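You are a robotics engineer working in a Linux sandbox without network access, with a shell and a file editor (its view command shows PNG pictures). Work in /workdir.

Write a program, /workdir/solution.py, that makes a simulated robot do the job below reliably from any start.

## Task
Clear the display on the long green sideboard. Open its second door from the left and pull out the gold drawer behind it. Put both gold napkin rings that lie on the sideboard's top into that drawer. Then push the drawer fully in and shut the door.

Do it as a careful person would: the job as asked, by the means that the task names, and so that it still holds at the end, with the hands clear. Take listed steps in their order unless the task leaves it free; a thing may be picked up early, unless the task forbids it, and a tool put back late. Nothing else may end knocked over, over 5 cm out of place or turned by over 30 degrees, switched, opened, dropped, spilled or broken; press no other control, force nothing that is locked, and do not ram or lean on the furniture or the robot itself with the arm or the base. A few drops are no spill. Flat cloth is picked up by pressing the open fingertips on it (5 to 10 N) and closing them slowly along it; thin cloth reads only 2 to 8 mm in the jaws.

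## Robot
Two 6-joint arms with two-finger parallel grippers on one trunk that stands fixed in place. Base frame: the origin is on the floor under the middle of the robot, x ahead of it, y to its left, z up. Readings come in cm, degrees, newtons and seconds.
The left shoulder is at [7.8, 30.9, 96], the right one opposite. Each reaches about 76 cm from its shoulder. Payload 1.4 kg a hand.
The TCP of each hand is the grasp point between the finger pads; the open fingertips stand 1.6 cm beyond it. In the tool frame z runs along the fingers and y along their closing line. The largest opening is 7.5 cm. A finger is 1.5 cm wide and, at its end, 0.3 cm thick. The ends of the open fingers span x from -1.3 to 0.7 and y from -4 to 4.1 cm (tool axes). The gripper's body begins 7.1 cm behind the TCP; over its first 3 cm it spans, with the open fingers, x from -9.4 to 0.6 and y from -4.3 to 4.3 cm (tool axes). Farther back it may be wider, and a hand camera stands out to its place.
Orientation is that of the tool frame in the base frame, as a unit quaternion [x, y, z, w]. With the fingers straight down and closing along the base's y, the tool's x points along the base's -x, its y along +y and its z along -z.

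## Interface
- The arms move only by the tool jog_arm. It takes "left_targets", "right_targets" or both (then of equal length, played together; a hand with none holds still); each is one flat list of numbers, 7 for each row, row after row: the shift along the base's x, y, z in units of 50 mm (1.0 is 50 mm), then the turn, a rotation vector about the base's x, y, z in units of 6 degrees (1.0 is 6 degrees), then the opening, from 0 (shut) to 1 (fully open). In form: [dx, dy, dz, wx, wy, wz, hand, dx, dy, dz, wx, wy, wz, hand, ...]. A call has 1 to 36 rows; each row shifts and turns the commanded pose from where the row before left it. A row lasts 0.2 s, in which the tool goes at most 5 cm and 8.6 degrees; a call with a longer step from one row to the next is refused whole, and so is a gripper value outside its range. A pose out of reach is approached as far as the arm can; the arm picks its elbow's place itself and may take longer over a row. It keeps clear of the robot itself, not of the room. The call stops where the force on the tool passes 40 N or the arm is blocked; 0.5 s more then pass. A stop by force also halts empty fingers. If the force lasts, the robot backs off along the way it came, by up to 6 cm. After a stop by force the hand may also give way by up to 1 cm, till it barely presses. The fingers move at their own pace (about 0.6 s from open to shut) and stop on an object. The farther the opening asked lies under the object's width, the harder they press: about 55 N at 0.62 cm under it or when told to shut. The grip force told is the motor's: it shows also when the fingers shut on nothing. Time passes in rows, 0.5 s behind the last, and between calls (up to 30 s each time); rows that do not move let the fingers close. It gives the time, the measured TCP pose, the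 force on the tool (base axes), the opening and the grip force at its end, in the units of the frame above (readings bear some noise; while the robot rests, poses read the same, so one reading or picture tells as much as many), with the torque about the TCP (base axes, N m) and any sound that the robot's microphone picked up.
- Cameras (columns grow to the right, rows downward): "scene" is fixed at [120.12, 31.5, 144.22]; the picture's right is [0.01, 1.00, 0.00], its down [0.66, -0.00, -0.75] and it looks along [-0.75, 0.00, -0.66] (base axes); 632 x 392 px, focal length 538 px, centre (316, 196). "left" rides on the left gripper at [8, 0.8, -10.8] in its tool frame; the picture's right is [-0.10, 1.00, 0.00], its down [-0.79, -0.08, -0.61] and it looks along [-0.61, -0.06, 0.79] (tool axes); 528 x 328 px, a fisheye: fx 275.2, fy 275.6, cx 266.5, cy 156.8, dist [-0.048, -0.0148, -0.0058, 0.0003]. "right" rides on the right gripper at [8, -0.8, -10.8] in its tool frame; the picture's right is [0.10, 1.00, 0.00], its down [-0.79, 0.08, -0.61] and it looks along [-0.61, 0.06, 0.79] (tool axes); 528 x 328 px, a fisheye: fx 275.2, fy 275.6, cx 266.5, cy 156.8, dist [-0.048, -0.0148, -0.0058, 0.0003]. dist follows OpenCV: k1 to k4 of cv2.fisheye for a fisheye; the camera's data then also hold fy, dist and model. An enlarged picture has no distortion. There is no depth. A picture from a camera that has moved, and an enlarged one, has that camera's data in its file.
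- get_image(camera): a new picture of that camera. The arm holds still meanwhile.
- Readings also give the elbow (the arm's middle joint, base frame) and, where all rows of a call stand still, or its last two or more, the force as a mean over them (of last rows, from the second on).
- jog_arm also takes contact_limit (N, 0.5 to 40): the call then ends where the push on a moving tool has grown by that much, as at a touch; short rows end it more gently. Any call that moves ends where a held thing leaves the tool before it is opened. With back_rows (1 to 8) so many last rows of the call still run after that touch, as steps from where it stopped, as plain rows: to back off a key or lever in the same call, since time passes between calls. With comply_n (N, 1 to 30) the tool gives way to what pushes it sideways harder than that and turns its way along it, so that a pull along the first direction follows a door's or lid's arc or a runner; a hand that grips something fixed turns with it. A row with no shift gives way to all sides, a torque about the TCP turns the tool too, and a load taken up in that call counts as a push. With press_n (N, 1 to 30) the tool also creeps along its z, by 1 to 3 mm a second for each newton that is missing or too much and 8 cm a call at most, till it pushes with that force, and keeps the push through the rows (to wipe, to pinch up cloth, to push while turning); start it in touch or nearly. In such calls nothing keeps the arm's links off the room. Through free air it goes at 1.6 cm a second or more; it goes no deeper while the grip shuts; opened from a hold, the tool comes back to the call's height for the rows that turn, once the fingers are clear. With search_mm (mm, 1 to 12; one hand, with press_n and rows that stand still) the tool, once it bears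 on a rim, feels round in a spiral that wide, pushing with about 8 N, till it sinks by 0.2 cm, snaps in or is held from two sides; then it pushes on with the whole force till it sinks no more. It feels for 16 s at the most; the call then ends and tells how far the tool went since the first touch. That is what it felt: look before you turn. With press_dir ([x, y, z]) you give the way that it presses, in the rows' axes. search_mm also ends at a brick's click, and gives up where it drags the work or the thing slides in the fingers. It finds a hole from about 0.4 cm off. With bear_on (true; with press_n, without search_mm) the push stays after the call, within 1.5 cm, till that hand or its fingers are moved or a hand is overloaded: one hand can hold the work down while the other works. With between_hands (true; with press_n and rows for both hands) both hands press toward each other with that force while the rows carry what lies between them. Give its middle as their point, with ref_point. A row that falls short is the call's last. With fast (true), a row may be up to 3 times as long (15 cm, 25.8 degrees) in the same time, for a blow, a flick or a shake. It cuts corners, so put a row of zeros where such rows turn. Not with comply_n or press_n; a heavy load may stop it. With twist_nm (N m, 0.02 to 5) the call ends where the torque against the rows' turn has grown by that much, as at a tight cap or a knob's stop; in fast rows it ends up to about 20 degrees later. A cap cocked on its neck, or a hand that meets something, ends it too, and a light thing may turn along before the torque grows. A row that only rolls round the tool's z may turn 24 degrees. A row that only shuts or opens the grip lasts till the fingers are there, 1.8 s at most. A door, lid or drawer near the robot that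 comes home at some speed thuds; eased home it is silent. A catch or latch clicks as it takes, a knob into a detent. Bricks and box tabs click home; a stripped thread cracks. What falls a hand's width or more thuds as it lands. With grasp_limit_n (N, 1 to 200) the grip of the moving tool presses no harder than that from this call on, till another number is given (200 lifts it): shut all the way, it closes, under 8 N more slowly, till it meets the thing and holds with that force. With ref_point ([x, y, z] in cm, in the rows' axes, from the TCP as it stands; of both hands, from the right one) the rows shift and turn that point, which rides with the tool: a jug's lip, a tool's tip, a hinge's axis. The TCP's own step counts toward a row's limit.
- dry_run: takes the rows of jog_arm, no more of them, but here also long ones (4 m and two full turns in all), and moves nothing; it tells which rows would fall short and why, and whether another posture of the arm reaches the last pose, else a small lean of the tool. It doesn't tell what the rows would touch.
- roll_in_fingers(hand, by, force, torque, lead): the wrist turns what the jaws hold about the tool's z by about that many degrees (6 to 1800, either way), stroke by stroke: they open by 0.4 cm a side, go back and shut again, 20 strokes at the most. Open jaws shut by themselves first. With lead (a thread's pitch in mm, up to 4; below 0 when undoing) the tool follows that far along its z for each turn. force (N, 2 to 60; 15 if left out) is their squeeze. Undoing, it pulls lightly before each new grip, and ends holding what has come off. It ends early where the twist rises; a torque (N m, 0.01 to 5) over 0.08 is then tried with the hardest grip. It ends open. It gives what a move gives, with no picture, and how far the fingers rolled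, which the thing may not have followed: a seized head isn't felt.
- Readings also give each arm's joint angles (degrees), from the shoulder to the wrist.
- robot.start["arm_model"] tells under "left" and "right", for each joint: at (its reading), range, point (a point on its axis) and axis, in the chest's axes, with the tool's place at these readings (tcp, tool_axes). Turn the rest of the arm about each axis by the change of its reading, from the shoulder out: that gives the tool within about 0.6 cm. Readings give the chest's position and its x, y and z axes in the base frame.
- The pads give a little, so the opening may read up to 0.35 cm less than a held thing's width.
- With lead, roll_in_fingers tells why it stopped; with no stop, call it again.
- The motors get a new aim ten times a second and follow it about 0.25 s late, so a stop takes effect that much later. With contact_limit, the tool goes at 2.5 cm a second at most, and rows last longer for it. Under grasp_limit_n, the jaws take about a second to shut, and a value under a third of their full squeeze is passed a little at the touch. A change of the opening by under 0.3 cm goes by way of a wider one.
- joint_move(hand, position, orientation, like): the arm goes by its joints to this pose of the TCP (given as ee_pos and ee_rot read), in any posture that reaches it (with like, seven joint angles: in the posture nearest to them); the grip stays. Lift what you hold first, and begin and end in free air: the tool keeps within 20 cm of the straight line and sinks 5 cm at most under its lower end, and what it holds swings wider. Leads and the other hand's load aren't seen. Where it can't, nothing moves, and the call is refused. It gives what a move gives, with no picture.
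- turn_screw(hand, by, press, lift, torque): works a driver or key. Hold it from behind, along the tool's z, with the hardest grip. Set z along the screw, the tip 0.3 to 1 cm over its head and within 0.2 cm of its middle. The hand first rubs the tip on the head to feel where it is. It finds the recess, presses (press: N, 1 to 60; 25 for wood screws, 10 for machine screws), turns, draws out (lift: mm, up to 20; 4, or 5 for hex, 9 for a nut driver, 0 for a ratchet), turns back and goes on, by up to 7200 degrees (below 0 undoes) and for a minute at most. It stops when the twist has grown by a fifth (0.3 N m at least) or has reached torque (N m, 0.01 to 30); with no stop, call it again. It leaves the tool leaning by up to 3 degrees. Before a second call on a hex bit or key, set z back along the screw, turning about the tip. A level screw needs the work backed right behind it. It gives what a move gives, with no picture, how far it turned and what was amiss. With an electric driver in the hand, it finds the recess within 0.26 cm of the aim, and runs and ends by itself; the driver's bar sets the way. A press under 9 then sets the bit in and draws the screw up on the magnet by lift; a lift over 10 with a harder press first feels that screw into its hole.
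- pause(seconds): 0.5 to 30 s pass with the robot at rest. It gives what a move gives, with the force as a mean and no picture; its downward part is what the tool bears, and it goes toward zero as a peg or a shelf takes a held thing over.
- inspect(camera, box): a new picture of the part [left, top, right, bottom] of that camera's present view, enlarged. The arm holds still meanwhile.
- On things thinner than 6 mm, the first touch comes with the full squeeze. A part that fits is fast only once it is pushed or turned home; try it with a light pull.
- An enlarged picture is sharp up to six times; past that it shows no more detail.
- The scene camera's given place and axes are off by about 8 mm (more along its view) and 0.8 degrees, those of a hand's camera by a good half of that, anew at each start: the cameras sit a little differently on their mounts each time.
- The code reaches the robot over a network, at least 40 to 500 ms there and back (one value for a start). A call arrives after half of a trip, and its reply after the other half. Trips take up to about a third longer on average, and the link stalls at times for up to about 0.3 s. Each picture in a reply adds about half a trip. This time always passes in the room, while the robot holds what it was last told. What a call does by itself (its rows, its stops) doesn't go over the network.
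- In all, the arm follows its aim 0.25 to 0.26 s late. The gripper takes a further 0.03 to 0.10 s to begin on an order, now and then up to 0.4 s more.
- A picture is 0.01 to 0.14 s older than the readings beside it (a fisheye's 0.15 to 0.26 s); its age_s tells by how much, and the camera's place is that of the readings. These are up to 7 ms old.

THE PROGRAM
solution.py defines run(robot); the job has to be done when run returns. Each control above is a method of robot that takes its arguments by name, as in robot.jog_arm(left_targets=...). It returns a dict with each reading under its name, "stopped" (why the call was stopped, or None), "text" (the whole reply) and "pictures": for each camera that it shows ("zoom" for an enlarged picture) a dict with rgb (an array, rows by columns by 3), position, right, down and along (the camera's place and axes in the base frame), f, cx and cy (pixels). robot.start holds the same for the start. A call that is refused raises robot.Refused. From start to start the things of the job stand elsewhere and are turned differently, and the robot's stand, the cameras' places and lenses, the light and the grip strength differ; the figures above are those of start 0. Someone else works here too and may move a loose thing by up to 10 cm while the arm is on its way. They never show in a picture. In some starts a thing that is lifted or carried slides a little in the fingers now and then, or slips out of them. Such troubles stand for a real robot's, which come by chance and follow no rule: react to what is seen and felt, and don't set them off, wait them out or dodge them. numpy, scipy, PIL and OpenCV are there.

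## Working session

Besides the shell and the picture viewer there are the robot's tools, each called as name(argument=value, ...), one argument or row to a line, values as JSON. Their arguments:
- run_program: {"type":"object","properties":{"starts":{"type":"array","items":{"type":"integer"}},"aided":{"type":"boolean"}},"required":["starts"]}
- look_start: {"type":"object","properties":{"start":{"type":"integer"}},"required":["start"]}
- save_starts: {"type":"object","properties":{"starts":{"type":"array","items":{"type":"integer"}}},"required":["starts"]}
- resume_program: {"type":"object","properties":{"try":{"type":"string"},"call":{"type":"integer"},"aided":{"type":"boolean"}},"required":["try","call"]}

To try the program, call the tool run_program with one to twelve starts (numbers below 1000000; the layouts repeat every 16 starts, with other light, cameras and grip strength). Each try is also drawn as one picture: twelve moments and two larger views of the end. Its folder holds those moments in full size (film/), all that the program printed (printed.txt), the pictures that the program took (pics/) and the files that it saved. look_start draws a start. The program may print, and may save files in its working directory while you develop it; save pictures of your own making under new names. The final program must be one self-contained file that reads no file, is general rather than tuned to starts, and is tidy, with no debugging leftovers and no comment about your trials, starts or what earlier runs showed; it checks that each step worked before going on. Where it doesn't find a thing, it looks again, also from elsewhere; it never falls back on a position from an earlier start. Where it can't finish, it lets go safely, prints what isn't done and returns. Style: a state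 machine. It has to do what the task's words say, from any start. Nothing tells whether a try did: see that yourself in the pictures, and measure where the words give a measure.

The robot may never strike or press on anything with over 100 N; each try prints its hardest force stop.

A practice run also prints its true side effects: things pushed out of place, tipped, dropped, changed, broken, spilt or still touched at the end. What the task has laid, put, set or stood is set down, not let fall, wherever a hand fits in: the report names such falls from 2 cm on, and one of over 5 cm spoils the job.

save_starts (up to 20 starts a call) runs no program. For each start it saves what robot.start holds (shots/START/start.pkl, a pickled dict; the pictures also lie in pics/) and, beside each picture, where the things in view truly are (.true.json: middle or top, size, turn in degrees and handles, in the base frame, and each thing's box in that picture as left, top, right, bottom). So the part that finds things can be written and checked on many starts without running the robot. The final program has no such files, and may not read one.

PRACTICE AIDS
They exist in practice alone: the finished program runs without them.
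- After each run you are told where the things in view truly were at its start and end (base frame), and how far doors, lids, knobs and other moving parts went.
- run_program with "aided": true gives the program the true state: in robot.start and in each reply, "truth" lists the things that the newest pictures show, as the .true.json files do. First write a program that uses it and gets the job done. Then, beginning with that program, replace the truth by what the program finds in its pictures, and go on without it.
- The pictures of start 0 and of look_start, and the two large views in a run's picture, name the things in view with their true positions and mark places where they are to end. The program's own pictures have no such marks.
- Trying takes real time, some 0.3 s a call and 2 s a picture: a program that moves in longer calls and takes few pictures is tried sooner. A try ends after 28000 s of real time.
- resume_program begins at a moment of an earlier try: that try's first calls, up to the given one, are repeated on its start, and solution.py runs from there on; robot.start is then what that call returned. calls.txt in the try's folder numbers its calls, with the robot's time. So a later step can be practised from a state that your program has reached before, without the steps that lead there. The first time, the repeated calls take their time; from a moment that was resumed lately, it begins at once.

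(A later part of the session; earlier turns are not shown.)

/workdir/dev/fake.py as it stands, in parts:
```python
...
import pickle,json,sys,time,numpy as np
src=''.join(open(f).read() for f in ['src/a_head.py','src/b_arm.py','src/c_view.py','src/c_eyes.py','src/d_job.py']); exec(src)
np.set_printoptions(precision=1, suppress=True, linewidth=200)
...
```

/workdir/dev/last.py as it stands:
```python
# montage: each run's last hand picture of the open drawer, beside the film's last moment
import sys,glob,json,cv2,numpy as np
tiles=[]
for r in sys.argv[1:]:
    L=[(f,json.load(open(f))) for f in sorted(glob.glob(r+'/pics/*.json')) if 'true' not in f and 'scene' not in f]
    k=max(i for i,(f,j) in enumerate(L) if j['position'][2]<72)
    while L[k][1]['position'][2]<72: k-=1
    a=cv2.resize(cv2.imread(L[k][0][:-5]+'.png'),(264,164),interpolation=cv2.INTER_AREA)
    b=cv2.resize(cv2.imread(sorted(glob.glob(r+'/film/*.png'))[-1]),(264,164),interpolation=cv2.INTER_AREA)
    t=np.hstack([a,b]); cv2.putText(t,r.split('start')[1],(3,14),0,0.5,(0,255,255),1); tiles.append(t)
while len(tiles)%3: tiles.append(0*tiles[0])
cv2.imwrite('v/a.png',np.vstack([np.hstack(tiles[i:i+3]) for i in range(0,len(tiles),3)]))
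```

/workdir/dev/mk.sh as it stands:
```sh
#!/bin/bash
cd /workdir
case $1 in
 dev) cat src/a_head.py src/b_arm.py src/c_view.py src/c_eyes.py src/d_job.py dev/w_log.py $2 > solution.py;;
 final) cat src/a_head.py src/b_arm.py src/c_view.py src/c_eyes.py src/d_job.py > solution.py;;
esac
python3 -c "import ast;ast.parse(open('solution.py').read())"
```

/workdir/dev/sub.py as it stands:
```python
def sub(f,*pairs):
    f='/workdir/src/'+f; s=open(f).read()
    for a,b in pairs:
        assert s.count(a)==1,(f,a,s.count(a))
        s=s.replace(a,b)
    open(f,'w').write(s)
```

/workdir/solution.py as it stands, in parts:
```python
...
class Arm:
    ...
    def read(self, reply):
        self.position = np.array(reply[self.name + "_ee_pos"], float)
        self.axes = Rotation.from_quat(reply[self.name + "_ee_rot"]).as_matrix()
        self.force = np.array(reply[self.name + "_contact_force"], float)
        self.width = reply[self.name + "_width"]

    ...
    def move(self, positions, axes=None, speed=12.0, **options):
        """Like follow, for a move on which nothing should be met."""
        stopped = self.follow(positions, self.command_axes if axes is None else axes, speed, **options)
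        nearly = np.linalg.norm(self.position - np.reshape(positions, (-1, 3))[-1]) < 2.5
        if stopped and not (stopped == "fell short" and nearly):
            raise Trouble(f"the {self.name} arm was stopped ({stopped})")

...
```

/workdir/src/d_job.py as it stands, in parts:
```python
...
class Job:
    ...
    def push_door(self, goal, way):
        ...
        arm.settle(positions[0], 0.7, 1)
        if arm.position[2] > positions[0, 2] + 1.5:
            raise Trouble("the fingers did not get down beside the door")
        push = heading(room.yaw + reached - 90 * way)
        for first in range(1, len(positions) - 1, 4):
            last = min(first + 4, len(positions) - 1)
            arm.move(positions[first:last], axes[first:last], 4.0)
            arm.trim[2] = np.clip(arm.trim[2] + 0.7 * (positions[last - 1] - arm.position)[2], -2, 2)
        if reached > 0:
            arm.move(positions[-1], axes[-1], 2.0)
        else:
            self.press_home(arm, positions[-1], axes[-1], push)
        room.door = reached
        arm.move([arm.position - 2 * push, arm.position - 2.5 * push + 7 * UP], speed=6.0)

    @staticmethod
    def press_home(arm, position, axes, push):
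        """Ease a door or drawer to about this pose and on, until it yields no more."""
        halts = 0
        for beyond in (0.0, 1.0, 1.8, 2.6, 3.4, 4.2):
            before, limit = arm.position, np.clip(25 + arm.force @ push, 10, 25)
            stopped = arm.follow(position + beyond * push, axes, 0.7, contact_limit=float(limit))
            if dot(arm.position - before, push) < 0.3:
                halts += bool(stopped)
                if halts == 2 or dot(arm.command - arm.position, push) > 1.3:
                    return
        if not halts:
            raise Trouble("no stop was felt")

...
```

View /workdir/v/a.png

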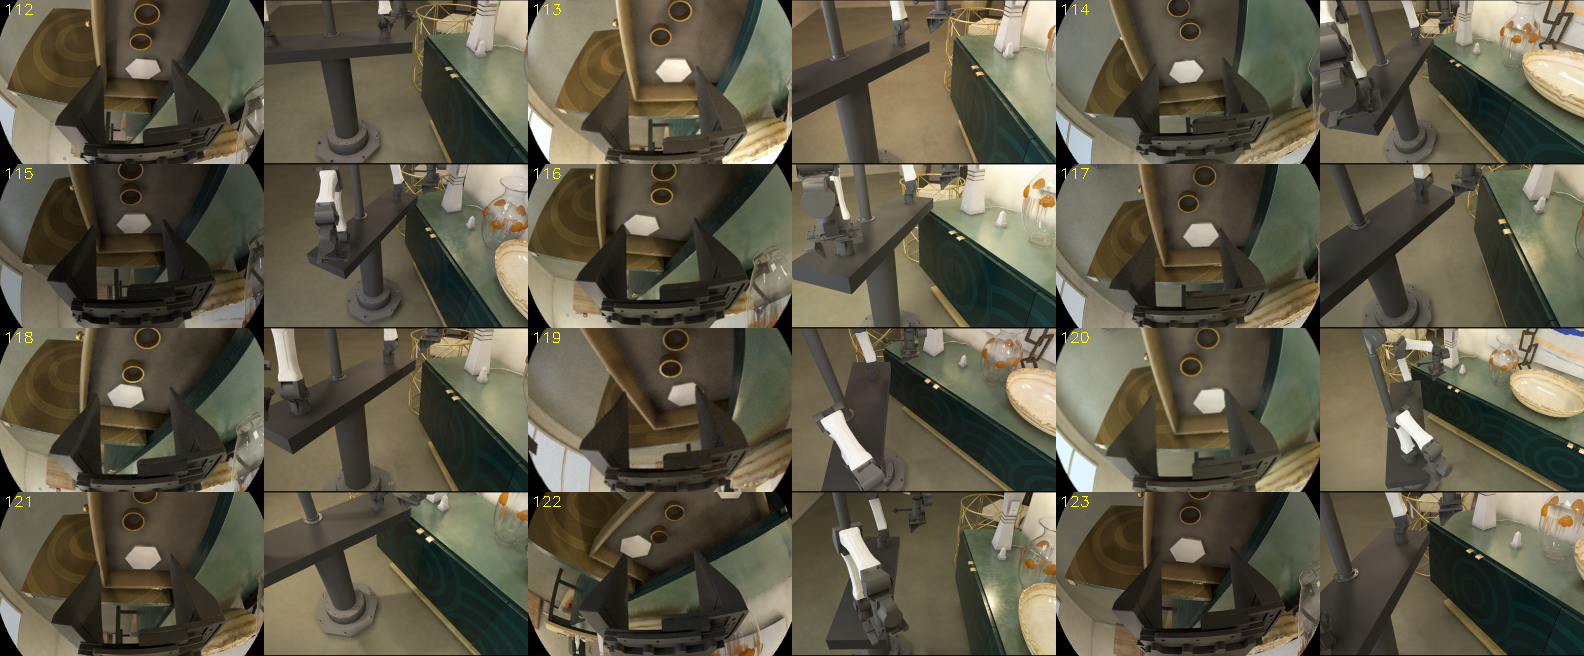

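run_program(
  starts=[124,125,126,127,1004,2013,3022,4031,5002,6009,7008,8002],
)

```text
start 124: the program ran to its end; ended at 282 s after 137 calls; force stops 0; side effects: none; picture: runs/029_start124/film.png
truly, at the start (base frame, cm): second sideboard door middle [62.9, 24.3, 48.4], turned to 0.0 degrees (shut 0.0, open 100.0); napkin ring middle [58.2, 48.2, 77.2], turned -159.0 degrees; napkin ring middle [48.8, 53.3, 77.2], turned 141.0 degrees; small marble obelisk middle [54.9, 61.0, 80.5], turned -45.0 degrees; left marble lamp middle [46.7, 75.2, 114.3], turned -45.0 degrees; left lamp price tag middle [50.7, 71.2, 111.6], turned to -0.0 degrees (shut -2.0, open 150.0)
truly, at the end (base frame, cm): second sideboard door middle [62.9, 24.3, 48.4], turned to 0.0 degrees (shut 0.0, open 100.0); small marble obelisk middle [54.9, 61.0, 80.5], turned -45.0 degrees
truly, parts that move: second sideboard door turns from 0 (shut) to 100 (open) degrees: 0 at the start, 0 to 89.3 on the way, 0 at the end; left lamp price tag turns from -2 (shut) to 150 (open) degrees: -0 at the start, -0 to -0 on the way, -0 at the end; first sideboard door turns from 0 (shut) to 108 (open) degrees: 0 at the start, 0 to 0 on the way, 0 at the end; coaster drawer slides from 0 (shut) to 280 (open) mm: 0 at the start, 0 to 237.4 on the way, -0 at the end; napkin drawer slides from 0 (shut) to 280 (open) mm: 0 at the start, 0 to 0 on the way, 0 at the end
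The job is done.

start 125: the program ran to its end; ended at 297 s after 143 calls; force stops 0; side effects: none; picture: runs/029_start125/film.png
truly, at the start (base frame, cm): second sideboard door middle [62.9, 17.2, 48.4], turned to 0.0 degrees (shut 0.0, open 100.0); napkin ring middle [71.3, 26.0, 77.2], turned 42.0 degrees; napkin ring middle [70.6, 16.8, 77.2], turned -65.0 degrees
truly, at the end (base frame, cm): second sideboard door middle [62.9, 17.2, 48.4], turned to -0.0 degrees (shut 0.0, open 100.0); left marble lamp middle [46.6, 68.2, 114.3], turned -45.0 degrees; left lamp price tag middle [50.7, 64.1, 111.6], turned to -0.0 degrees (shut -2.0, open 150.0)
truly, parts that move: second sideboard door turns from 0 (shut) to 100 (open) degrees: 0 at the start, 0 to 90.2 on the way, -0 at the end; left lamp price tag turns from -2 (shut) to 150 (open) degrees: -0 at the start, -0 to -0 on the way, -0 at the end; first sideboard door turns from 0 (shut) to 108 (open) degrees: 0 at the start, 0 to 0 on the way, 0 at the end; coaster drawer slides from 0 (shut) to 280 (open) mm: 0 at the start, 0 to 234.7 on the way, -0 at the end; napkin drawer slides from 0 (shut) to 280 (open) mm: 0 at the start, 0 to 0 on the way, 0 at the end
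The job is done.

start 126: the program ran to its end; ended at 314 s after 143 calls; force stops 0; side effects: none; picture: runs/029_start126/film.png
truly, at the start (base frame, cm): second sideboard door middle [62.9, 24.3, 48.4], turned to 0.0 degrees (shut 0.0, open 100.0); napkin ring middle [61.9, 40.5, 77.2], turned -154.0 degrees; napkin ring middle [50.3, 53.2, 77.2], turned -30.0 degrees; small marble obelisk middle [52.5, 63.4, 80.5], turned -45.0 degrees; left marble lamp middle [46.6, 75.3, 114.3], turned -45.0 degrees; left lamp price tag middle [50.7, 71.2, 111.6], turned to -0.0 degrees (shut -2.0, open 150.0)
truly, at the end (base frame, cm): second sideboard door middle [62.9, 24.3, 48.4], turned to -0.0 degrees (shut 0.0, open 100.0); small marble obelisk middle [52.5, 63.4, 80.5], turned -45.0 degrees
truly, parts that move: second sideboard door turns from 0 (shut) to 100 (open) degrees: 0 at the start, 0 to 88.8 on the way, -0 at the end; left lamp price tag turns from -2 (shut) to 150 (open) degrees: -0 at the start, -0 to -0 on the way, -0 at the end; first sideboard door turns from 0 (shut) to 108 (open) degrees: 0 at the start, 0 to 0 on the way, 0 at the end; napkin drawer slides from 0 (shut) to 280 (open) mm: 0 at the start, 0 to 0 on the way, 0 at the end; coaster drawer slides from 0 (shut) to 280 (open) mm: 0 at the start, 0 to 238.5 on the way, -0 at the end
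The job is done.

start 127: the program ran to its end; ended at 339 s after 143 calls; force stops 0; side effects: none; picture: runs/029_start127/film.png
truly, at the start (base frame, cm): second sideboard door middle [55.8, 10.2, 48.4], turned to 0.0 degrees (shut 0.0, open 100.0); napkin ring middle [66.4, 13.7, 77.2], turned -26.0 degrees; napkin ring middle [56.3, 14.4, 77.2], turned 63.0 degrees; small marble obelisk middle [61.0, 33.8, 80.5], turned -45.0 degrees; left marble lamp middle [39.6, 61.1, 114.3], turned -45.0 degrees; tall glass vase middle [77.3, 27.7, 97.1], turned -45.0 degrees
truly, at the end (base frame, cm): second sideboard door middle [55.8, 10.2, 48.4], turned to -0.0 degrees (shut 0.0, open 100.0); coaster drawer middle [71.2, 27.5, 64.8], slid to -0.0 (shut 0.0, open 28.0); napkin ring middle [66.2, 15.2, 65.2], turned -114.0 degrees; napkin ring middle [64.6, 21.4, 65.2], turned 53.0 degrees; left marble lamp middle [39.6, 61.1, 114.3], turned -45.0 degrees; small marble obelisk middle [61.0, 33.8, 80.5], turned -45.0 degrees; marble coaster middle [54.4, 33.3, 64.4], turned -45.0 degrees
truly, parts that move: second sideboard door turns from 0 (shut) to 100 (open) degrees: 0 at the start, 0 to 91.8 on the way, -0 at the end; first sideboard door turns from 0 (shut) to 108 (open) degrees: 0 at the start, 0 to 0 on the way, 0 at the end; left lamp price tag turns from -2 (shut) to 150 (open) degrees: -0 at the start, -0 to -0 on the way, -0 at the end; coaster drawer slides from 0 (shut) to 280 (open) mm: 0 at the start, 0 to 235.6 on the way, -0 at the end; napkin drawer slides from 0 (shut) to 280 (open) mm: 0 at the start, 0 to 0 on the way, 0 at the end
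The job is done.

start 1004: the program ran to its end; ended at 318 s after 133 calls; force stops 0; side effects: none; picture: runs/029_start1004/film.png
truly, at the start (base frame, cm): second sideboard door middle [62.9, 24.3, 48.4], turned to 0.0 degrees (shut 0.0, open 100.0); napkin ring middle [58.2, 48.2, 77.2], turned -159.0 degrees; napkin ring middle [48.8, 53.3, 77.2], turned 141.0 degrees; small marble obelisk middle [54.9, 61.0, 80.5], turned -45.0 degrees; left marble lamp middle [46.6, 75.3, 114.3], turned -45.0 degrees; left lamp price tag middle [50.7, 71.2, 111.6], turned to -0.0 degrees (shut -2.0, open 150.0)
truly, at the end (base frame, cm): second sideboard door middle [62.9, 24.3, 48.4], turned to 0.0 degrees (shut 0.0, open 100.0); small marble obelisk middle [54.9, 61.0, 80.5], turned -45.0 degrees
truly, parts that move: second sideboard door turns from 0 (shut) to 100 (open) degrees: 0 at the start, 0 to 89.6 on the way, 0 at the end; left lamp price tag turns from -2 (shut) to 150 (open) degrees: -0 at the start, -0 to -0 on the way, -0 at the end; first sideboard door turns from 0 (shut) to 108 (open) degrees: 0 at the start, 0 to 0 on the way, 0 at the end; coaster drawer slides from 0 (shut) to 280 (open) mm: 0 at the start, 0 to 234 on the way, -0 at the end; napkin drawer slides from 0 (shut) to 280 (open) mm: 0 at the start, 0 to 0 on the way, 0 at the end; third sideboard door turns from 0 (shut) to 100 (open) degrees: 0 at the start, 0 to 0 on the way, 0 at the end
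The job is done.

start 2013: the program ran to its end; ended at 299 s after 150 calls; force stops 0; side effects: none; picture: runs/029_start2013/film.png
truly, at the start (base frame, cm): second sideboard door middle [62.9, 17.2, 48.4], turned to 0.0 degrees (shut 0.0, open 100.0); napkin ring middle [71.3, 26.0, 77.2], turned 42.0 degrees; napkin ring middle [70.6, 16.8, 77.2], turned -65.0 degrees; small marble obelisk middle [66.7, 42.2, 80.5], turned -45.0 degrees
truly, at the end (base frame, cm): second sideboard door middle [62.9, 17.2, 48.4], turned to -0.0 degrees (shut 0.0, open 100.0); left marble lamp middle [46.7, 68.2, 114.3], turned -45.0 degrees
truly, parts that move: second sideboard door turns from 0 (shut) to 100 (open) degrees: 0 at the start, 0 to 89.4 on the way, -0 at the end; first sideboard door turns from 0 (shut) to 108 (open) degrees: 0 at the start, 0 to 0 on the way, 0 at the end; coaster drawer slides from 0 (shut) to 280 (open) mm: 0 at the start, 0 to 233.9 on the way, -0 at the end; left lamp price tag turns from -2 (shut) to 150 (open) degrees: -0 at the start, -0 to -0 on the way, -0 at the end; napkin drawer slides from 0 (shut) to 280 (open) mm: 0 at the start, 0 to 0 on the way, 0 at the end
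stow_ring: the left arm was stopped (stopped in row 9 (left hand): the held thing left the tool; the commanded pose is now the measured one)
The job is done.

start 3022: the program ran to its end; ended at 283 s after 139 calls; force stops 0; side effects: none; picture: runs/029_start3022/film.png
truly, at the start (base frame, cm): second sideboard door middle [62.9, 24.3, 48.4], turned to 0.0 degrees (shut 0.0, open 100.0); napkin ring middle [61.9, 40.5, 77.2], turned -154.0 degrees; napkin ring middle [50.3, 53.2, 77.2], turned -30.0 degrees
truly, at the end (base frame, cm): second sideboard door middle [62.9, 24.3, 48.4], turned to -0.0 degrees (shut 0.0, open 100.0); small marble obelisk middle [52.5, 63.4, 80.5], turned -45.0 degrees
truly, parts that move: second sideboard door turns from 0 (shut) to 100 (open) degrees: 0 at the start, 0 to 88.9 on the way, -0 at the end; first sideboard door turns from 0 (shut) to 108 (open) degrees: 0 at the start, 0 to 0 on the way, 0 at the end; napkin drawer slides from 0 (shut) to 280 (open) mm: 0 at the start, 0 to 0 on the way, 0 at the end; coaster drawer slides from 0 (shut) to 280 (open) mm: 0 at the start, 0 to 235.8 on the way, -0 at the end; left lamp price tag turns from -2 (shut) to 150 (open) degrees: -0 at the start, -0 to -0 on the way, -0 at the end
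push_drawer: no stop was felt
The job is done.

start 4031: the program ran to its end; ended at 314 s after 147 calls; force stops 0; side effects: none; picture: runs/029_start4031/film.png
truly, at the start (base frame, cm): second sideboard door middle [55.8, 10.1, 48.4], turned to 0.0 degrees (shut 0.0, open 100.0); napkin ring middle [66.4, 13.6, 77.2], turned -26.0 degrees; napkin ring middle [56.3, 14.4, 77.2], turned 63.0 degrees; small marble obelisk middle [61.0, 33.7, 80.5], turned -45.0 degrees; left marble lamp middle [39.6, 61.1, 114.3], turned -45.0 degrees; tall glass vase middle [77.3, 27.7, 97.1], turned -45.0 degrees
truly, at the end (base frame, cm): second sideboard door middle [55.8, 10.1, 48.4], turned to -0.0 degrees (shut 0.0, open 100.0); coaster drawer middle [71.2, 27.5, 64.8], slid to -0.0 (shut 0.0, open 28.0); napkin ring middle [65.5, 15.3, 65.2], turned -117.0 degrees; napkin ring middle [64.2, 21.4, 65.2], turned 52.0 degrees; left marble lamp middle [39.6, 61.1, 114.3], turned -45.0 degrees; small marble obelisk middle [61.0, 33.7, 80.5], turned -45.0 degrees; marble coaster middle [54.4, 33.2, 64.4], turned -45.0 degrees
truly, parts that move: second sideboard door turns from 0 (shut) to 100 (open) degrees: 0 at the start, 0 to 90.6 on the way, -0 at the end; first sideboard door turns from 0 (shut) to 108 (open) degrees: 0 at the start, 0 to 0 on the way, 0 at the end; left lamp price tag turns from -2 (shut) to 150 (open) degrees: -0 at the start, -0 to -0 on the way, -0 at the end; coaster drawer slides from 0 (shut) to 280 (open) mm: 0 at the start, 0 to 237.5 on the way, -0 at the end; napkin drawer slides from 0 (shut) to 280 (open) mm: 0 at the start, 0 to 0 on the way, 0 at the end
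The job is done.

start 5002: the program ran to its end; ended at 300 s after 146 calls; force stops 0; side effects: none; picture: runs/029_start5002/film.png
truly, at the start (base frame, cm): second sideboard door middle [66.7, -2.3, 48.4], turned to 0.0 degrees (shut 0.0, open 100.0); napkin ring middle [73.6, 2.0, 77.2], turned 128.0 degrees; napkin ring middle [78.8, 27.2, 77.2], turned -45.0 degrees
truly, at the end (base frame, cm): second sideboard door middle [66.7, -2.3, 48.4], turned to -0.0 degrees (shut 0.0, open 100.0); coaster drawer middle [89.8, -0.9, 64.8], slid to -0.0 (shut 0.0, open 28.0); napkin ring middle [80.2, 1.7, 65.2], turned 150.0 degrees; napkin ring middle [83.5, -5.6, 65.2], turned -102.0 degrees
truly, parts that move: second sideboard door turns from 0 (shut) to 100 (open) degrees: 0 at the start, 0 to 89.8 on the way, -0 at the end; first sideboard door turns from 0 (shut) to 108 (open) degrees: 0 at the start, 0 to 0 on the way, 0 at the end; coaster drawer slides from 0 (shut) to 280 (open) mm: 0 at the start, 0 to 227.9 on the way, -0 at the end; napkin drawer slides from 0 (shut) to 280 (open) mm: 0 at the start, 0 to 0 on the way, 0 at the end; left lamp price tag turns from -2 (shut) to 150 (open) degrees: -0 at the start, -0 to -0 on the way, -0 at the end; third sideboard door turns from 0 (shut) to 100 (open) degrees: 0 at the start, 0 to 0 on the way, 0 at the end
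The job is done.

start 6009: the program ran to its end; ended at 323 s after 160 calls; force stops 0; side effects: none; picture: runs/029_start6009/film.png
truly, at the start (base frame, cm): second sideboard door middle [52.3, 46.7, 48.4], turned to 0.0 degrees (shut 0.0, open 100.0); napkin ring middle [35.1, 61.0, 77.2], turned 141.0 degrees; napkin ring middle [26.6, 64.3, 77.2], turned 42.0 degrees; small marble obelisk middle [17.2, 67.0, 80.5], turned 0.0 degrees; tall glass vase middle [55.1, 74.3, 97.1], turned 0.0 degrees; left marble lamp middle [4.8, 71.2, 114.3], turned 0.0 degrees
truly, at the end (base frame, cm): second sideboard door middle [52.3, 46.7, 48.4], turned to -0.0 degrees (shut 0.0, open 100.0); small marble obelisk middle [17.2, 67.0, 80.5], turned 0.0 degrees; left marble lamp middle [4.8, 71.2, 114.3], turned 0.0 degrees
truly, parts that move: second sideboard door turns from 0 (shut) to 100 (open) degrees: 0 at the start, 0 to 89 on the way, -0 at the end; first sideboard door turns from 0 (shut) to 108 (open) degrees: 0 at the start, 0 to 0 on the way, 0 at the end; coaster drawer slides from 0 (shut) to 280 (open) mm: 0 at the start, 0 to 240.5 on the way, -0 at the end; napkin drawer slides from 0 (shut) to 280 (open) mm: 0 at the start, 0 to 0 on the way, 0 at the end; left lamp price tag turns from -2 (shut) to 150 (open) degrees: -0 at the start, -0 to -0 on the way, -0 at the end; third sideboard door turns from 0 (shut) to 100 (open) degrees: 0 at the start, 0 to 0 on the way, 0 at the end
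The job is done.

start 7008: the program ran to its end; ended at 280 s after 141 calls; force stops 0; side effects: none; picture: runs/029_start7008/film.png
truly, at the start (base frame, cm): second sideboard door middle [57.3, 61.7, 48.4], turned to 0.0 degrees (shut 0.0, open 100.0); napkin ring middle [34.4, 69.8, 77.2], turned -10.0 degrees; napkin ring middle [27.8, 76.1, 77.2], turned 69.0 degrees
truly, at the end (base frame, cm): second sideboard door middle [57.3, 61.7, 48.4], turned to -0.0 degrees (shut 0.0, open 100.0)
truly, parts that move: second sideboard door turns from 0 (shut) to 100 (open) degrees: 0 at the start, 0 to 83 on the way, -0 at the end; first sideboard door turns from 0 (shut) to 108 (open) degrees: 0 at the start, 0 to 0 on the way, 0 at the end; coaster drawer slides from 0 (shut) to 280 (open) mm: 0 at the start, 0 to 211.6 on the way, -0 at the end; napkin drawer slides from 0 (shut) to 280 (open) mm: 0 at the start, 0 to 0 on the way, 0 at the end; left lamp price tag turns from -2 (shut) to 150 (open) degrees: -0 at the start, -0 to -0 on the way, -0 at the end
The job is done.

start 8002: the program ran to its end; ended at 317 s after 140 calls; force stops 0; side effects: none; picture: runs/029_start8002/film.png
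truly, at the start (base frame, cm): second sideboard door middle [55.8, 10.2, 48.4], turned to 0.0 degrees (shut 0.0, open 100.0); napkin ring middle [55.2, 29.1, 77.2], turned 59.0 degrees; napkin ring middle [37.4, 38.0, 77.2], turned -140.0 degrees; small marble obelisk middle [51.8, 42.9, 80.5], turned -45.0 degrees; left marble lamp middle [39.6, 61.1, 114.3], turned -45.0 degrees
truly, at the end (base frame, cm): second sideboard door middle [55.8, 10.2, 48.4], turned to -0.0 degrees (shut 0.0, open 100.0); coaster drawer middle [71.2, 27.5, 64.8], slid to -0.0 (shut 0.0, open 28.0); napkin ring middle [65.8, 19.1, 65.2], turned 11.0 degrees; napkin ring middle [63.4, 25.9, 65.2], turned 167.0 degrees; left marble lamp middle [39.6, 61.1, 114.3], turned -45.0 degrees; small marble obelisk middle [51.8, 42.9, 80.5], turned -45.0 degrees; marble coaster middle [54.4, 33.2, 64.4], turned -45.0 degrees
truly, parts that move: second sideboard door turns from 0 (shut) to 100 (open) degrees: 0 at the start, 0 to 85 on the way, -0 at the end; first sideboard door turns from 0 (shut) to 108 (open) degrees: 0 at the start, 0 to 0 on the way, 0 at the end; left lamp price tag turns from -2 (shut) to 150 (open) degrees: -0 at the start, -0 to -0 on the way, -0 at the end; coaster drawer slides from 0 (shut) to 280 (open) mm: 0 at the start, 0 to 245.9 on the way, -0 at the end; napkin drawer slides from 0 (shut) to 280 (open) mm: 0 at the start, 0 to 0 on the way, 0 at the end; left marble lamp knob turns from 0 (shut) to 90 (open) degrees: 90 at the start, 90 to 90 on the way, 90 at the end
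The job is done.
```

```bash
cd /workdir && md5sum solution.py && python3 dev/last.py runs/029_*
```

```text
062c9f7eddd78b7496687bbbf0b4f2b8  solution.py
```

View /workdir/v/a.png

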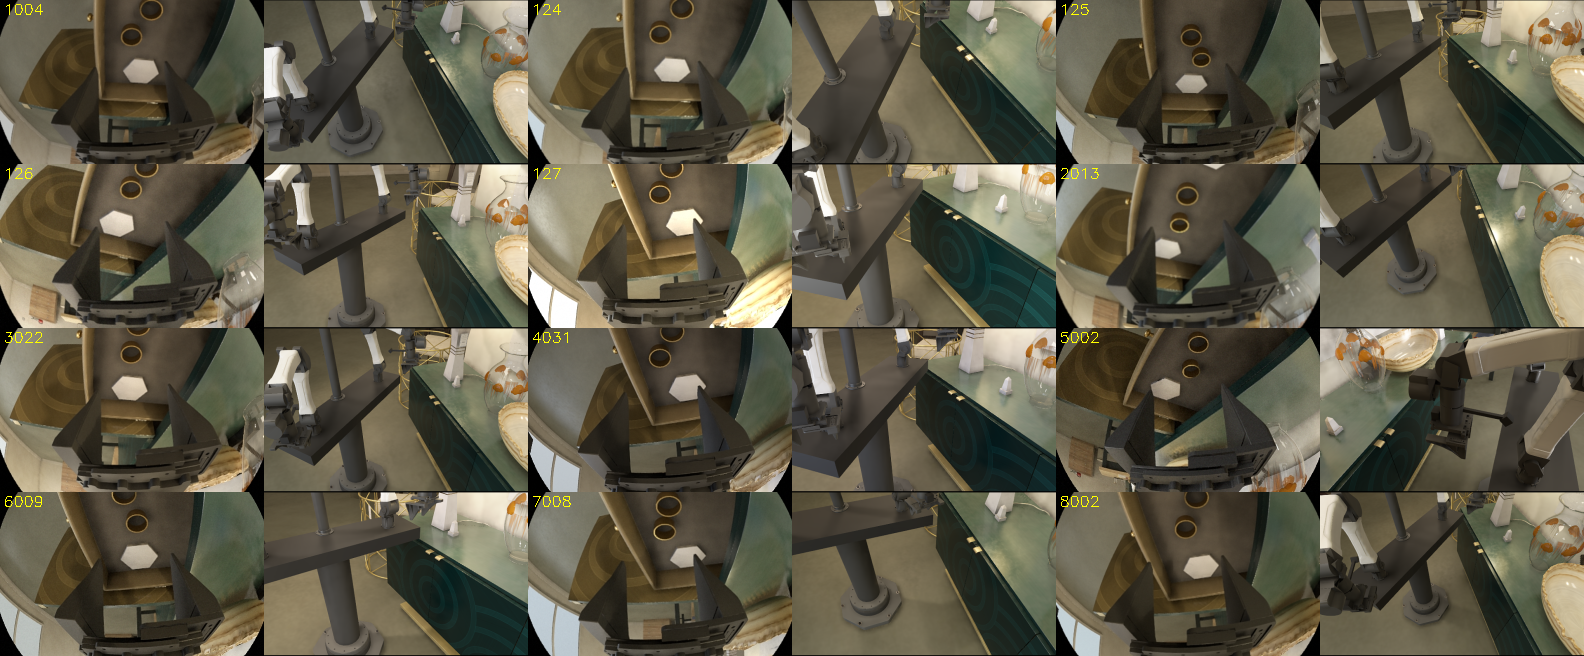

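View /workdir/runs/029_start2013/film.png

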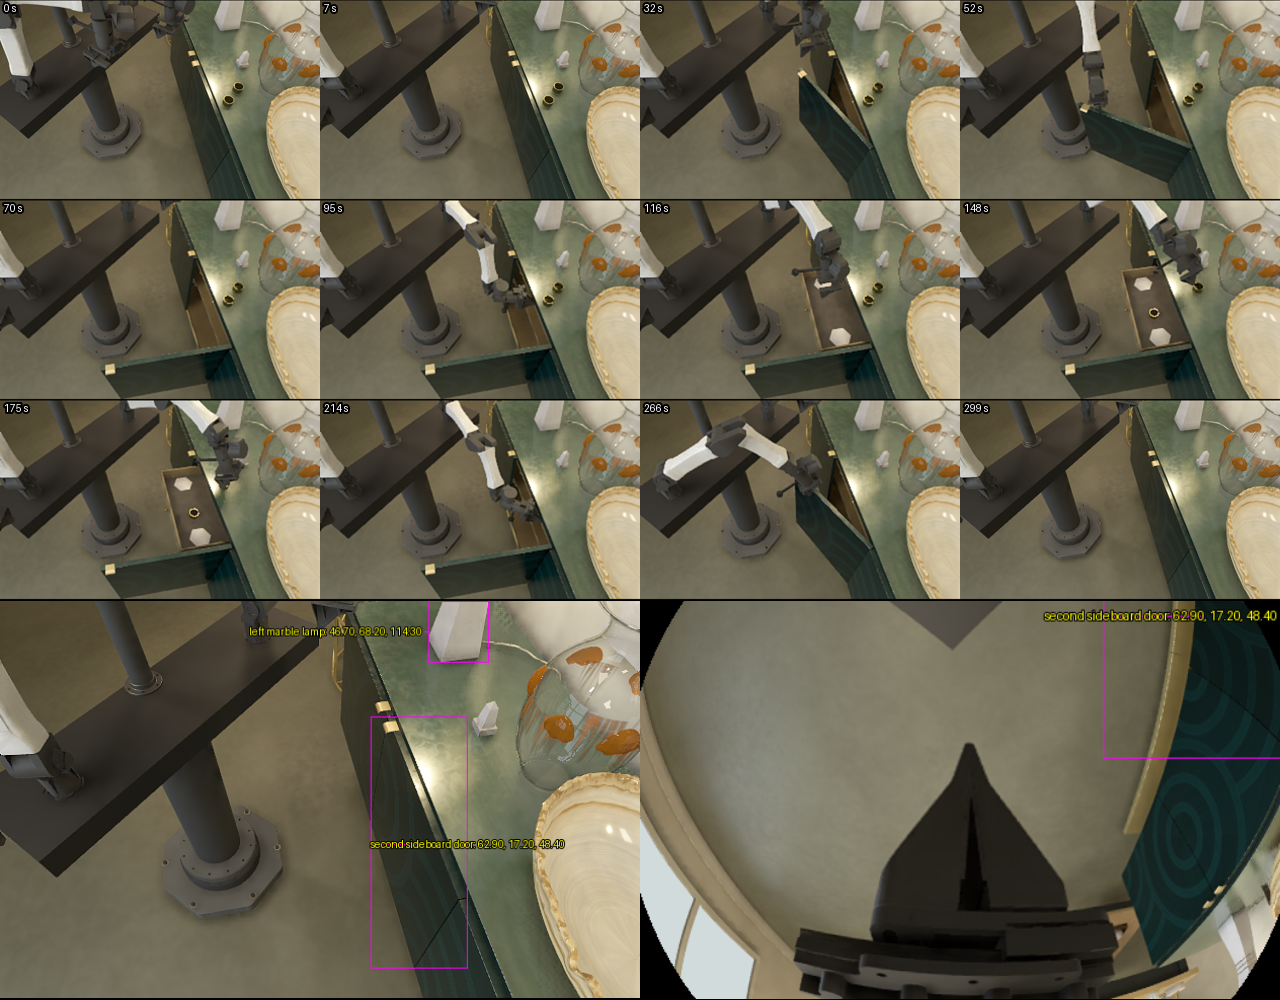

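```bash
cd /workdir && ls runs/029_start2013/pics/*.png | xargs -n1 basename | tr '\n' ' ' && python3 - <<'EOF'
import glob,cv2,numpy as np
F=[f for f in sorted(glob.glob('/workdir/runs/029_start2013/pics/*.png'))]
F=F[-12:-3]
T=[]
for f in F:
    a=cv2.resize(cv2.imread(f),(396,246),interpolation=cv2.INTER_AREA); cv2.putText(a,f.split('/')[-1],(3,14),0,0.5,(0,255,255),1); T.append(a)
cv2.imwrite('/workdir/v/a.png',np.vstack([np.hstack(T[i:i+3]) for i in range(0,9,3)]))
EOF
dev/mk.sh dev
```

```text
000_left.png 000_right.png 000_scene.png 002_scene.png 007_scene.png 010_left.png 014_left.png 028_left.png 047_right.png 053_left.png 057_left.png 064_left.png 073_left.png 078_left.png 081_left.png 084_left.png 089_left.png 102_left.png 104_left.png 108_left.png 112_left.png 120_left.png 124_left.png 127_left.png 139_left.png 141_left.png 158_left.png 183_left.png 
```

View /workdir/v/a.png

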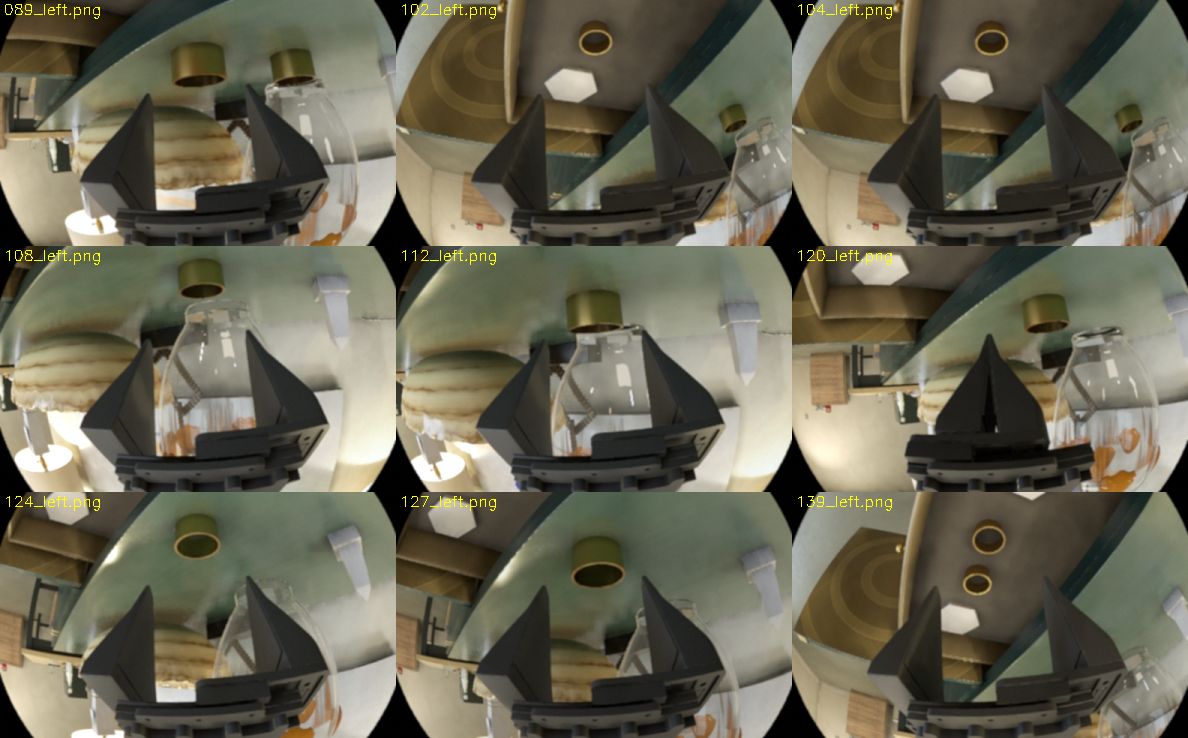

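run_program(
  starts=[3022,123],
  aided=true,
)

```text
start 3022: the program ran to its end; ended at 285 s after 140 calls; force stops 0; side effects: none; picture: runs/030_start3022/film.png
truly, at the start (base frame, cm): second sideboard door middle [62.9, 24.3, 48.4], turned to 0.0 degrees (shut 0.0, open 100.0); napkin ring middle [61.9, 40.5, 77.2], turned -154.0 degrees; napkin ring middle [50.3, 53.2, 77.2], turned -30.0 degrees
truly, at the end (base frame, cm): second sideboard door middle [62.9, 24.3, 48.4], turned to -0.0 degrees (shut 0.0, open 100.0); small marble obelisk middle [52.5, 63.4, 80.5], turned -45.0 degrees
truly, parts that move: second sideboard door turns from 0 (shut) to 100 (open) degrees: 0 at the start, 0 to 88.7 on the way, -0 at the end; first sideboard door turns from 0 (shut) to 108 (open) degrees: 0 at the start, 0 to 0 on the way, 0 at the end; napkin drawer slides from 0 (shut) to 280 (open) mm: 0 at the start, 0 to 0 on the way, 0 at the end; coaster drawer slides from 0 (shut) to 280 (open) mm: 0 at the start, 0 to 238.2 on the way, -0 at the end; left lamp price tag turns from -2 (shut) to 150 (open) degrees: -0 at the start, -0 to -0 on the way, -0 at the end
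The job is done.

start 123: the program ran to its end; ended at 272 s after 142 calls; force stops 0; side effects: none; picture: runs/030_start123/film.png
truly, at the start (base frame, cm): second sideboard door middle [59.4, 27.8, 48.4], turned to 0.0 degrees (shut 0.0, open 100.0); napkin ring middle [72.3, 27.9, 77.2], turned 138.0 degrees; napkin ring middle [61.0, 41.9, 77.2], turned 31.0 degrees; small marble obelisk middle [62.1, 53.9, 80.5], turned -45.0 degrees; left marble lamp middle [43.1, 78.8, 114.3], turned -45.0 degrees
truly, at the end (base frame, cm): second sideboard door middle [59.4, 27.8, 48.4], turned to -0.0 degrees (shut 0.0, open 100.0)
truly, parts that move: second sideboard door turns from 0 (shut) to 100 (open) degrees: 0 at the start, 0 to 88.5 on the way, -0 at the end; first sideboard door turns from 0 (shut) to 108 (open) degrees: 0 at the start, 0 to 0 on the way, 0 at the end; napkin drawer slides from 0 (shut) to 280 (open) mm: 0 at the start, 0 to 0 on the way, 0 at the end; coaster drawer slides from 0 (shut) to 280 (open) mm: 0 at the start, 0 to 238.7 on the way, -0 at the end; left lamp price tag turns from -2 (shut) to 150 (open) degrees: -0 at the start, -0 to -0 on the way, -0 at the end
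The job is done.
```

```bash
cd /workdir && dev/mk.sh final && md5sum solution.py dev/final_1.py && awk '/== push_drawer/,/== shut_door/' runs/030_start3022/log.txt | sed -E 's/  +/ /g' | cut -c1-130; echo; awk '/== shut_door/,0' runs/030_start123/log.txt | sed -E 's/  +/ /g' | cut -c1-130
```

```text
062c9f7eddd78b7496687bbbf0b4f2b8  solution.py
062c9f7eddd78b7496687bbbf0b4f2b8  dev/final_1.py
== push_drawer #104
 #105 184s l n=16 [ 30.3 -25.2 69.5] lag [ 0.5 -0. 0.7] F [-2. -0. 4.] w 0.0 t85 e80 
 #106 185s l n=5 [ 29.9 -22.4 66.3] lag [ 0.1 -0.2 0.4] F [-2. -0. 3.] w 0.0 t85 e75 
 #107 193s l n=34 [30.2 -0. 65.8] lag [ 0.5 -1.2 -0.1] F [-5. -6. 5.] w 0.0 t85 e59 
 #108 199s l n=28 [30.4 3.8 65.8] lag [ 0.6 -1.2 -0.2] F [-4. -5. 4.] w 0.0 t85 e51 
 #109 201s l n=8 [30.4 4.8 65.8] lag [ 0.6 -1.2 -0.2] F [-4. -5. 4.] w 0.0 t84 e49 
 #110 203s l n=6 [30.4 5.7 65.8] lag [ 0.6 -1.2 -0.1] F [-4. -5. 5.] w 0.0 t85 e47 
 #111 205s l n=6 [30.4 6.5 65.8] lag [ 0.6 -1.2 -0.2] F [-5. -6. 5.] w 0.0 t85 e45 
 #112 207s l n=6 [30.5 7.2 65.7] lag [ 0.7 -1.2 -0.2] F [-6. -7. 5.] w 0.0 t85 e43 
 #113 209s l n=6 [30.8 7.5 65.3] lag [ 1.1 -1.8 -0.6] F [ -9. -11. 8.] w 0.0 t84 e40 
 #114 211s l n=7 [30.3 1.5 64.2] lag [-0.5 0.1 -1.2] F [-0. 1. -2.] w 0.0 t84 e52 
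 end push_drawer cpu 1.1 door 87.9 drawer 0.0 true [88.7, -0.0]
== check_drawer_in #114
 #115 214s l n=7 [20.4 -0.5 65.3] lag [-0. -0.2 -0.6] F [ 3. 1. -5.] w 4.49 t80 e76 
 #116 215s l n=4 [20.9 2.7 66.1] lag [0.3 0. 0.7] F [-4. -4. 6.] w 4.49 t81 e70 
 #117 216s l n=1 [20.5 2.5 65.2] lag [ 0.1 -0.1 0.5] F [-2. -2. 3.] w 4.49 t80 e70 
 -- measure_knob #119 [21.27 6.98 65.13] 
 #120 219s l n=3 [19.7 -0.4 64.4] lag [-0.4 -0.1 -1. ] F [ 2. 2. -5.] w 4.49 t79 e75 
 end check_drawer_in cpu 0.9 door 87.9 drawer 0.1 true [88.7, -0.0]
== shut_door #120

== shut_door #122
 #123 215s l n=20 [ 52.3 -33.5 80.4] lag [0.4 0.2 0.7] F [-17. 1. 1.] w 0.0 t54 e27 
 #124 216s l n=1 [ 52.1 -33.5 80. ] lag [0.5 0.4 0.9] F [-1. -0. 2.] w 0.0 t54 e29 
 #125 219s l n=13 [ 51.7 -33.6 73.2] lag [0.1 0.3 0.1] F [-7. 0. 2.] w 0.0 t53 e28 
 #126 226s l n=28 [ 38.7 -38.1 71.1] lag [ 0.3 0.3 -0.8] F [-6. 1. -0.] w 0.0 t25 e46 
 #127 232s l n=30 [ 25.8 -33.2 72.6] lag [ 0.4 0.2 -0.3] F [10. 1. -3.] w 0.0 t5 e68 
 #128 236s l n=17 [ 15.4 -25.1 72.5] lag [ 0.1 -0.2 -0.4] F [ 5. 0. -4.] w 0.0 t4 e98 
 #129 240s l n=16 [ 8.8 -14.5 72.8] lag [ 0.1 -0.2 -0.1] F [-2. -1. -2.] w 0.0 t4 e103 
 #130 243s l n=15 [11.1 -4.5 73. ] lag [ 0.2 -0. 0.3] F [-3. -3. 2.] w 0.0 t15 e91 
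 #132 254s l n=47 [16.6 -1.2 72.6] lag [0.1 0. 0.2] F [-3. -2. 2.] w 0.0 t25 e85 
 #133 256s l n=8 [16.9 -0.4 72.6] lag [ 0.4 -0.2 0.2] F [-2. -4. 1.] w 0.0 t25 e83 
 #134 258s l n=6 [17. 0.5 72.6] lag [ 0.5 -0.1 0.2] F [-3. -4. 1.] w 0.0 t25 e81 
 #135 260s l n=6 [16.9 1.2 72.7] lag [ 0.5 -0.2 0.3] F [-3. -4. 2.] w 0.0 t25 e79 
 #136 262s l n=6 [16.9 1.4 72.8] lag [ 0.5 -0.7 0.4] F [-4. -6. 4.] w 0.0 t24 e77 
 #137 263s l n=6 [16.9 1.5 72.8] lag [ 0.4 -1.5 0.4] F [-4. -8. 6.] w 0.0 t23 e75 
 #138 266s l n=9 [16.6 -1.5 78.5] lag [ 0. -0.3 -1.1] F [ 0. 0. -2.] w 0.0 t24 e82 
 end shut_door cpu 2.8 door 0.0 drawer 0.1 true [-0.0, -0.0]
== check_door_shut #138
 #139 268s l n=7 [-0.2 0.3 90.2] lag [ 0.3 -0.1 -0.5] F [ 3. 3. -0.] w 7.49 t1 e62 
 -- door_angle #141 -0.05000399216130232 [-0.0, -0.0]
 end check_door_shut cpu 0.9 door 0.0 drawer 0.1 true [-0.0, -0.0]
 #142 272s l n=6 [ -5.2 -17.1 96.8] lag [ 0.7 0.4 -0.2] F [1. 3. 3.] w 7.49 t3 e101 
!! The job is done.
```

```bash
cd /workdir && python3 - <<'EOF'
exec(open('dev/sub.py').read())
sub('d_job.py',
('''        for beyond in (0.0, 1.0, 1.8, 2.6, 3.4, 4.2):
''','''        for beyond in (0.0, *np.arange(1.0, 6.0, 0.8)):
'''),
('''        if reached > 0:
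            arm.move(positions[-1], axes[-1], 2.0)
        else:
            self.press_home(arm, positions[-1], axes[-1], push)
        room.door = reached
''','''        room.door = reached
        if reached > 0:
            arm.move(positions[-1], axes[-1], 2.0)
        else:
            self.press_home(arm, positions[-1], axes[-1], push)
'''))
EOF
dev/mk.sh final && cp solution.py dev/final_2.py && md5sum solution.py && diff dev/final_1.py dev/final_2.py; python3 dev/fake.py 3 10
```

```text
2f7a575d622097951d05daffce2c4a10  solution.py
1139a1140
>         room.door = reached
1144d1144
<         room.door = reached
1151c1151
<         for beyond in (0.0, 1.0, 1.8, 2.6, 3.4, 4.2):
---
>         for beyond in (0.0, *np.arange(1.0, 6.0, 0.8)):
start 3 The job is done.
start 10 The job is done.
```

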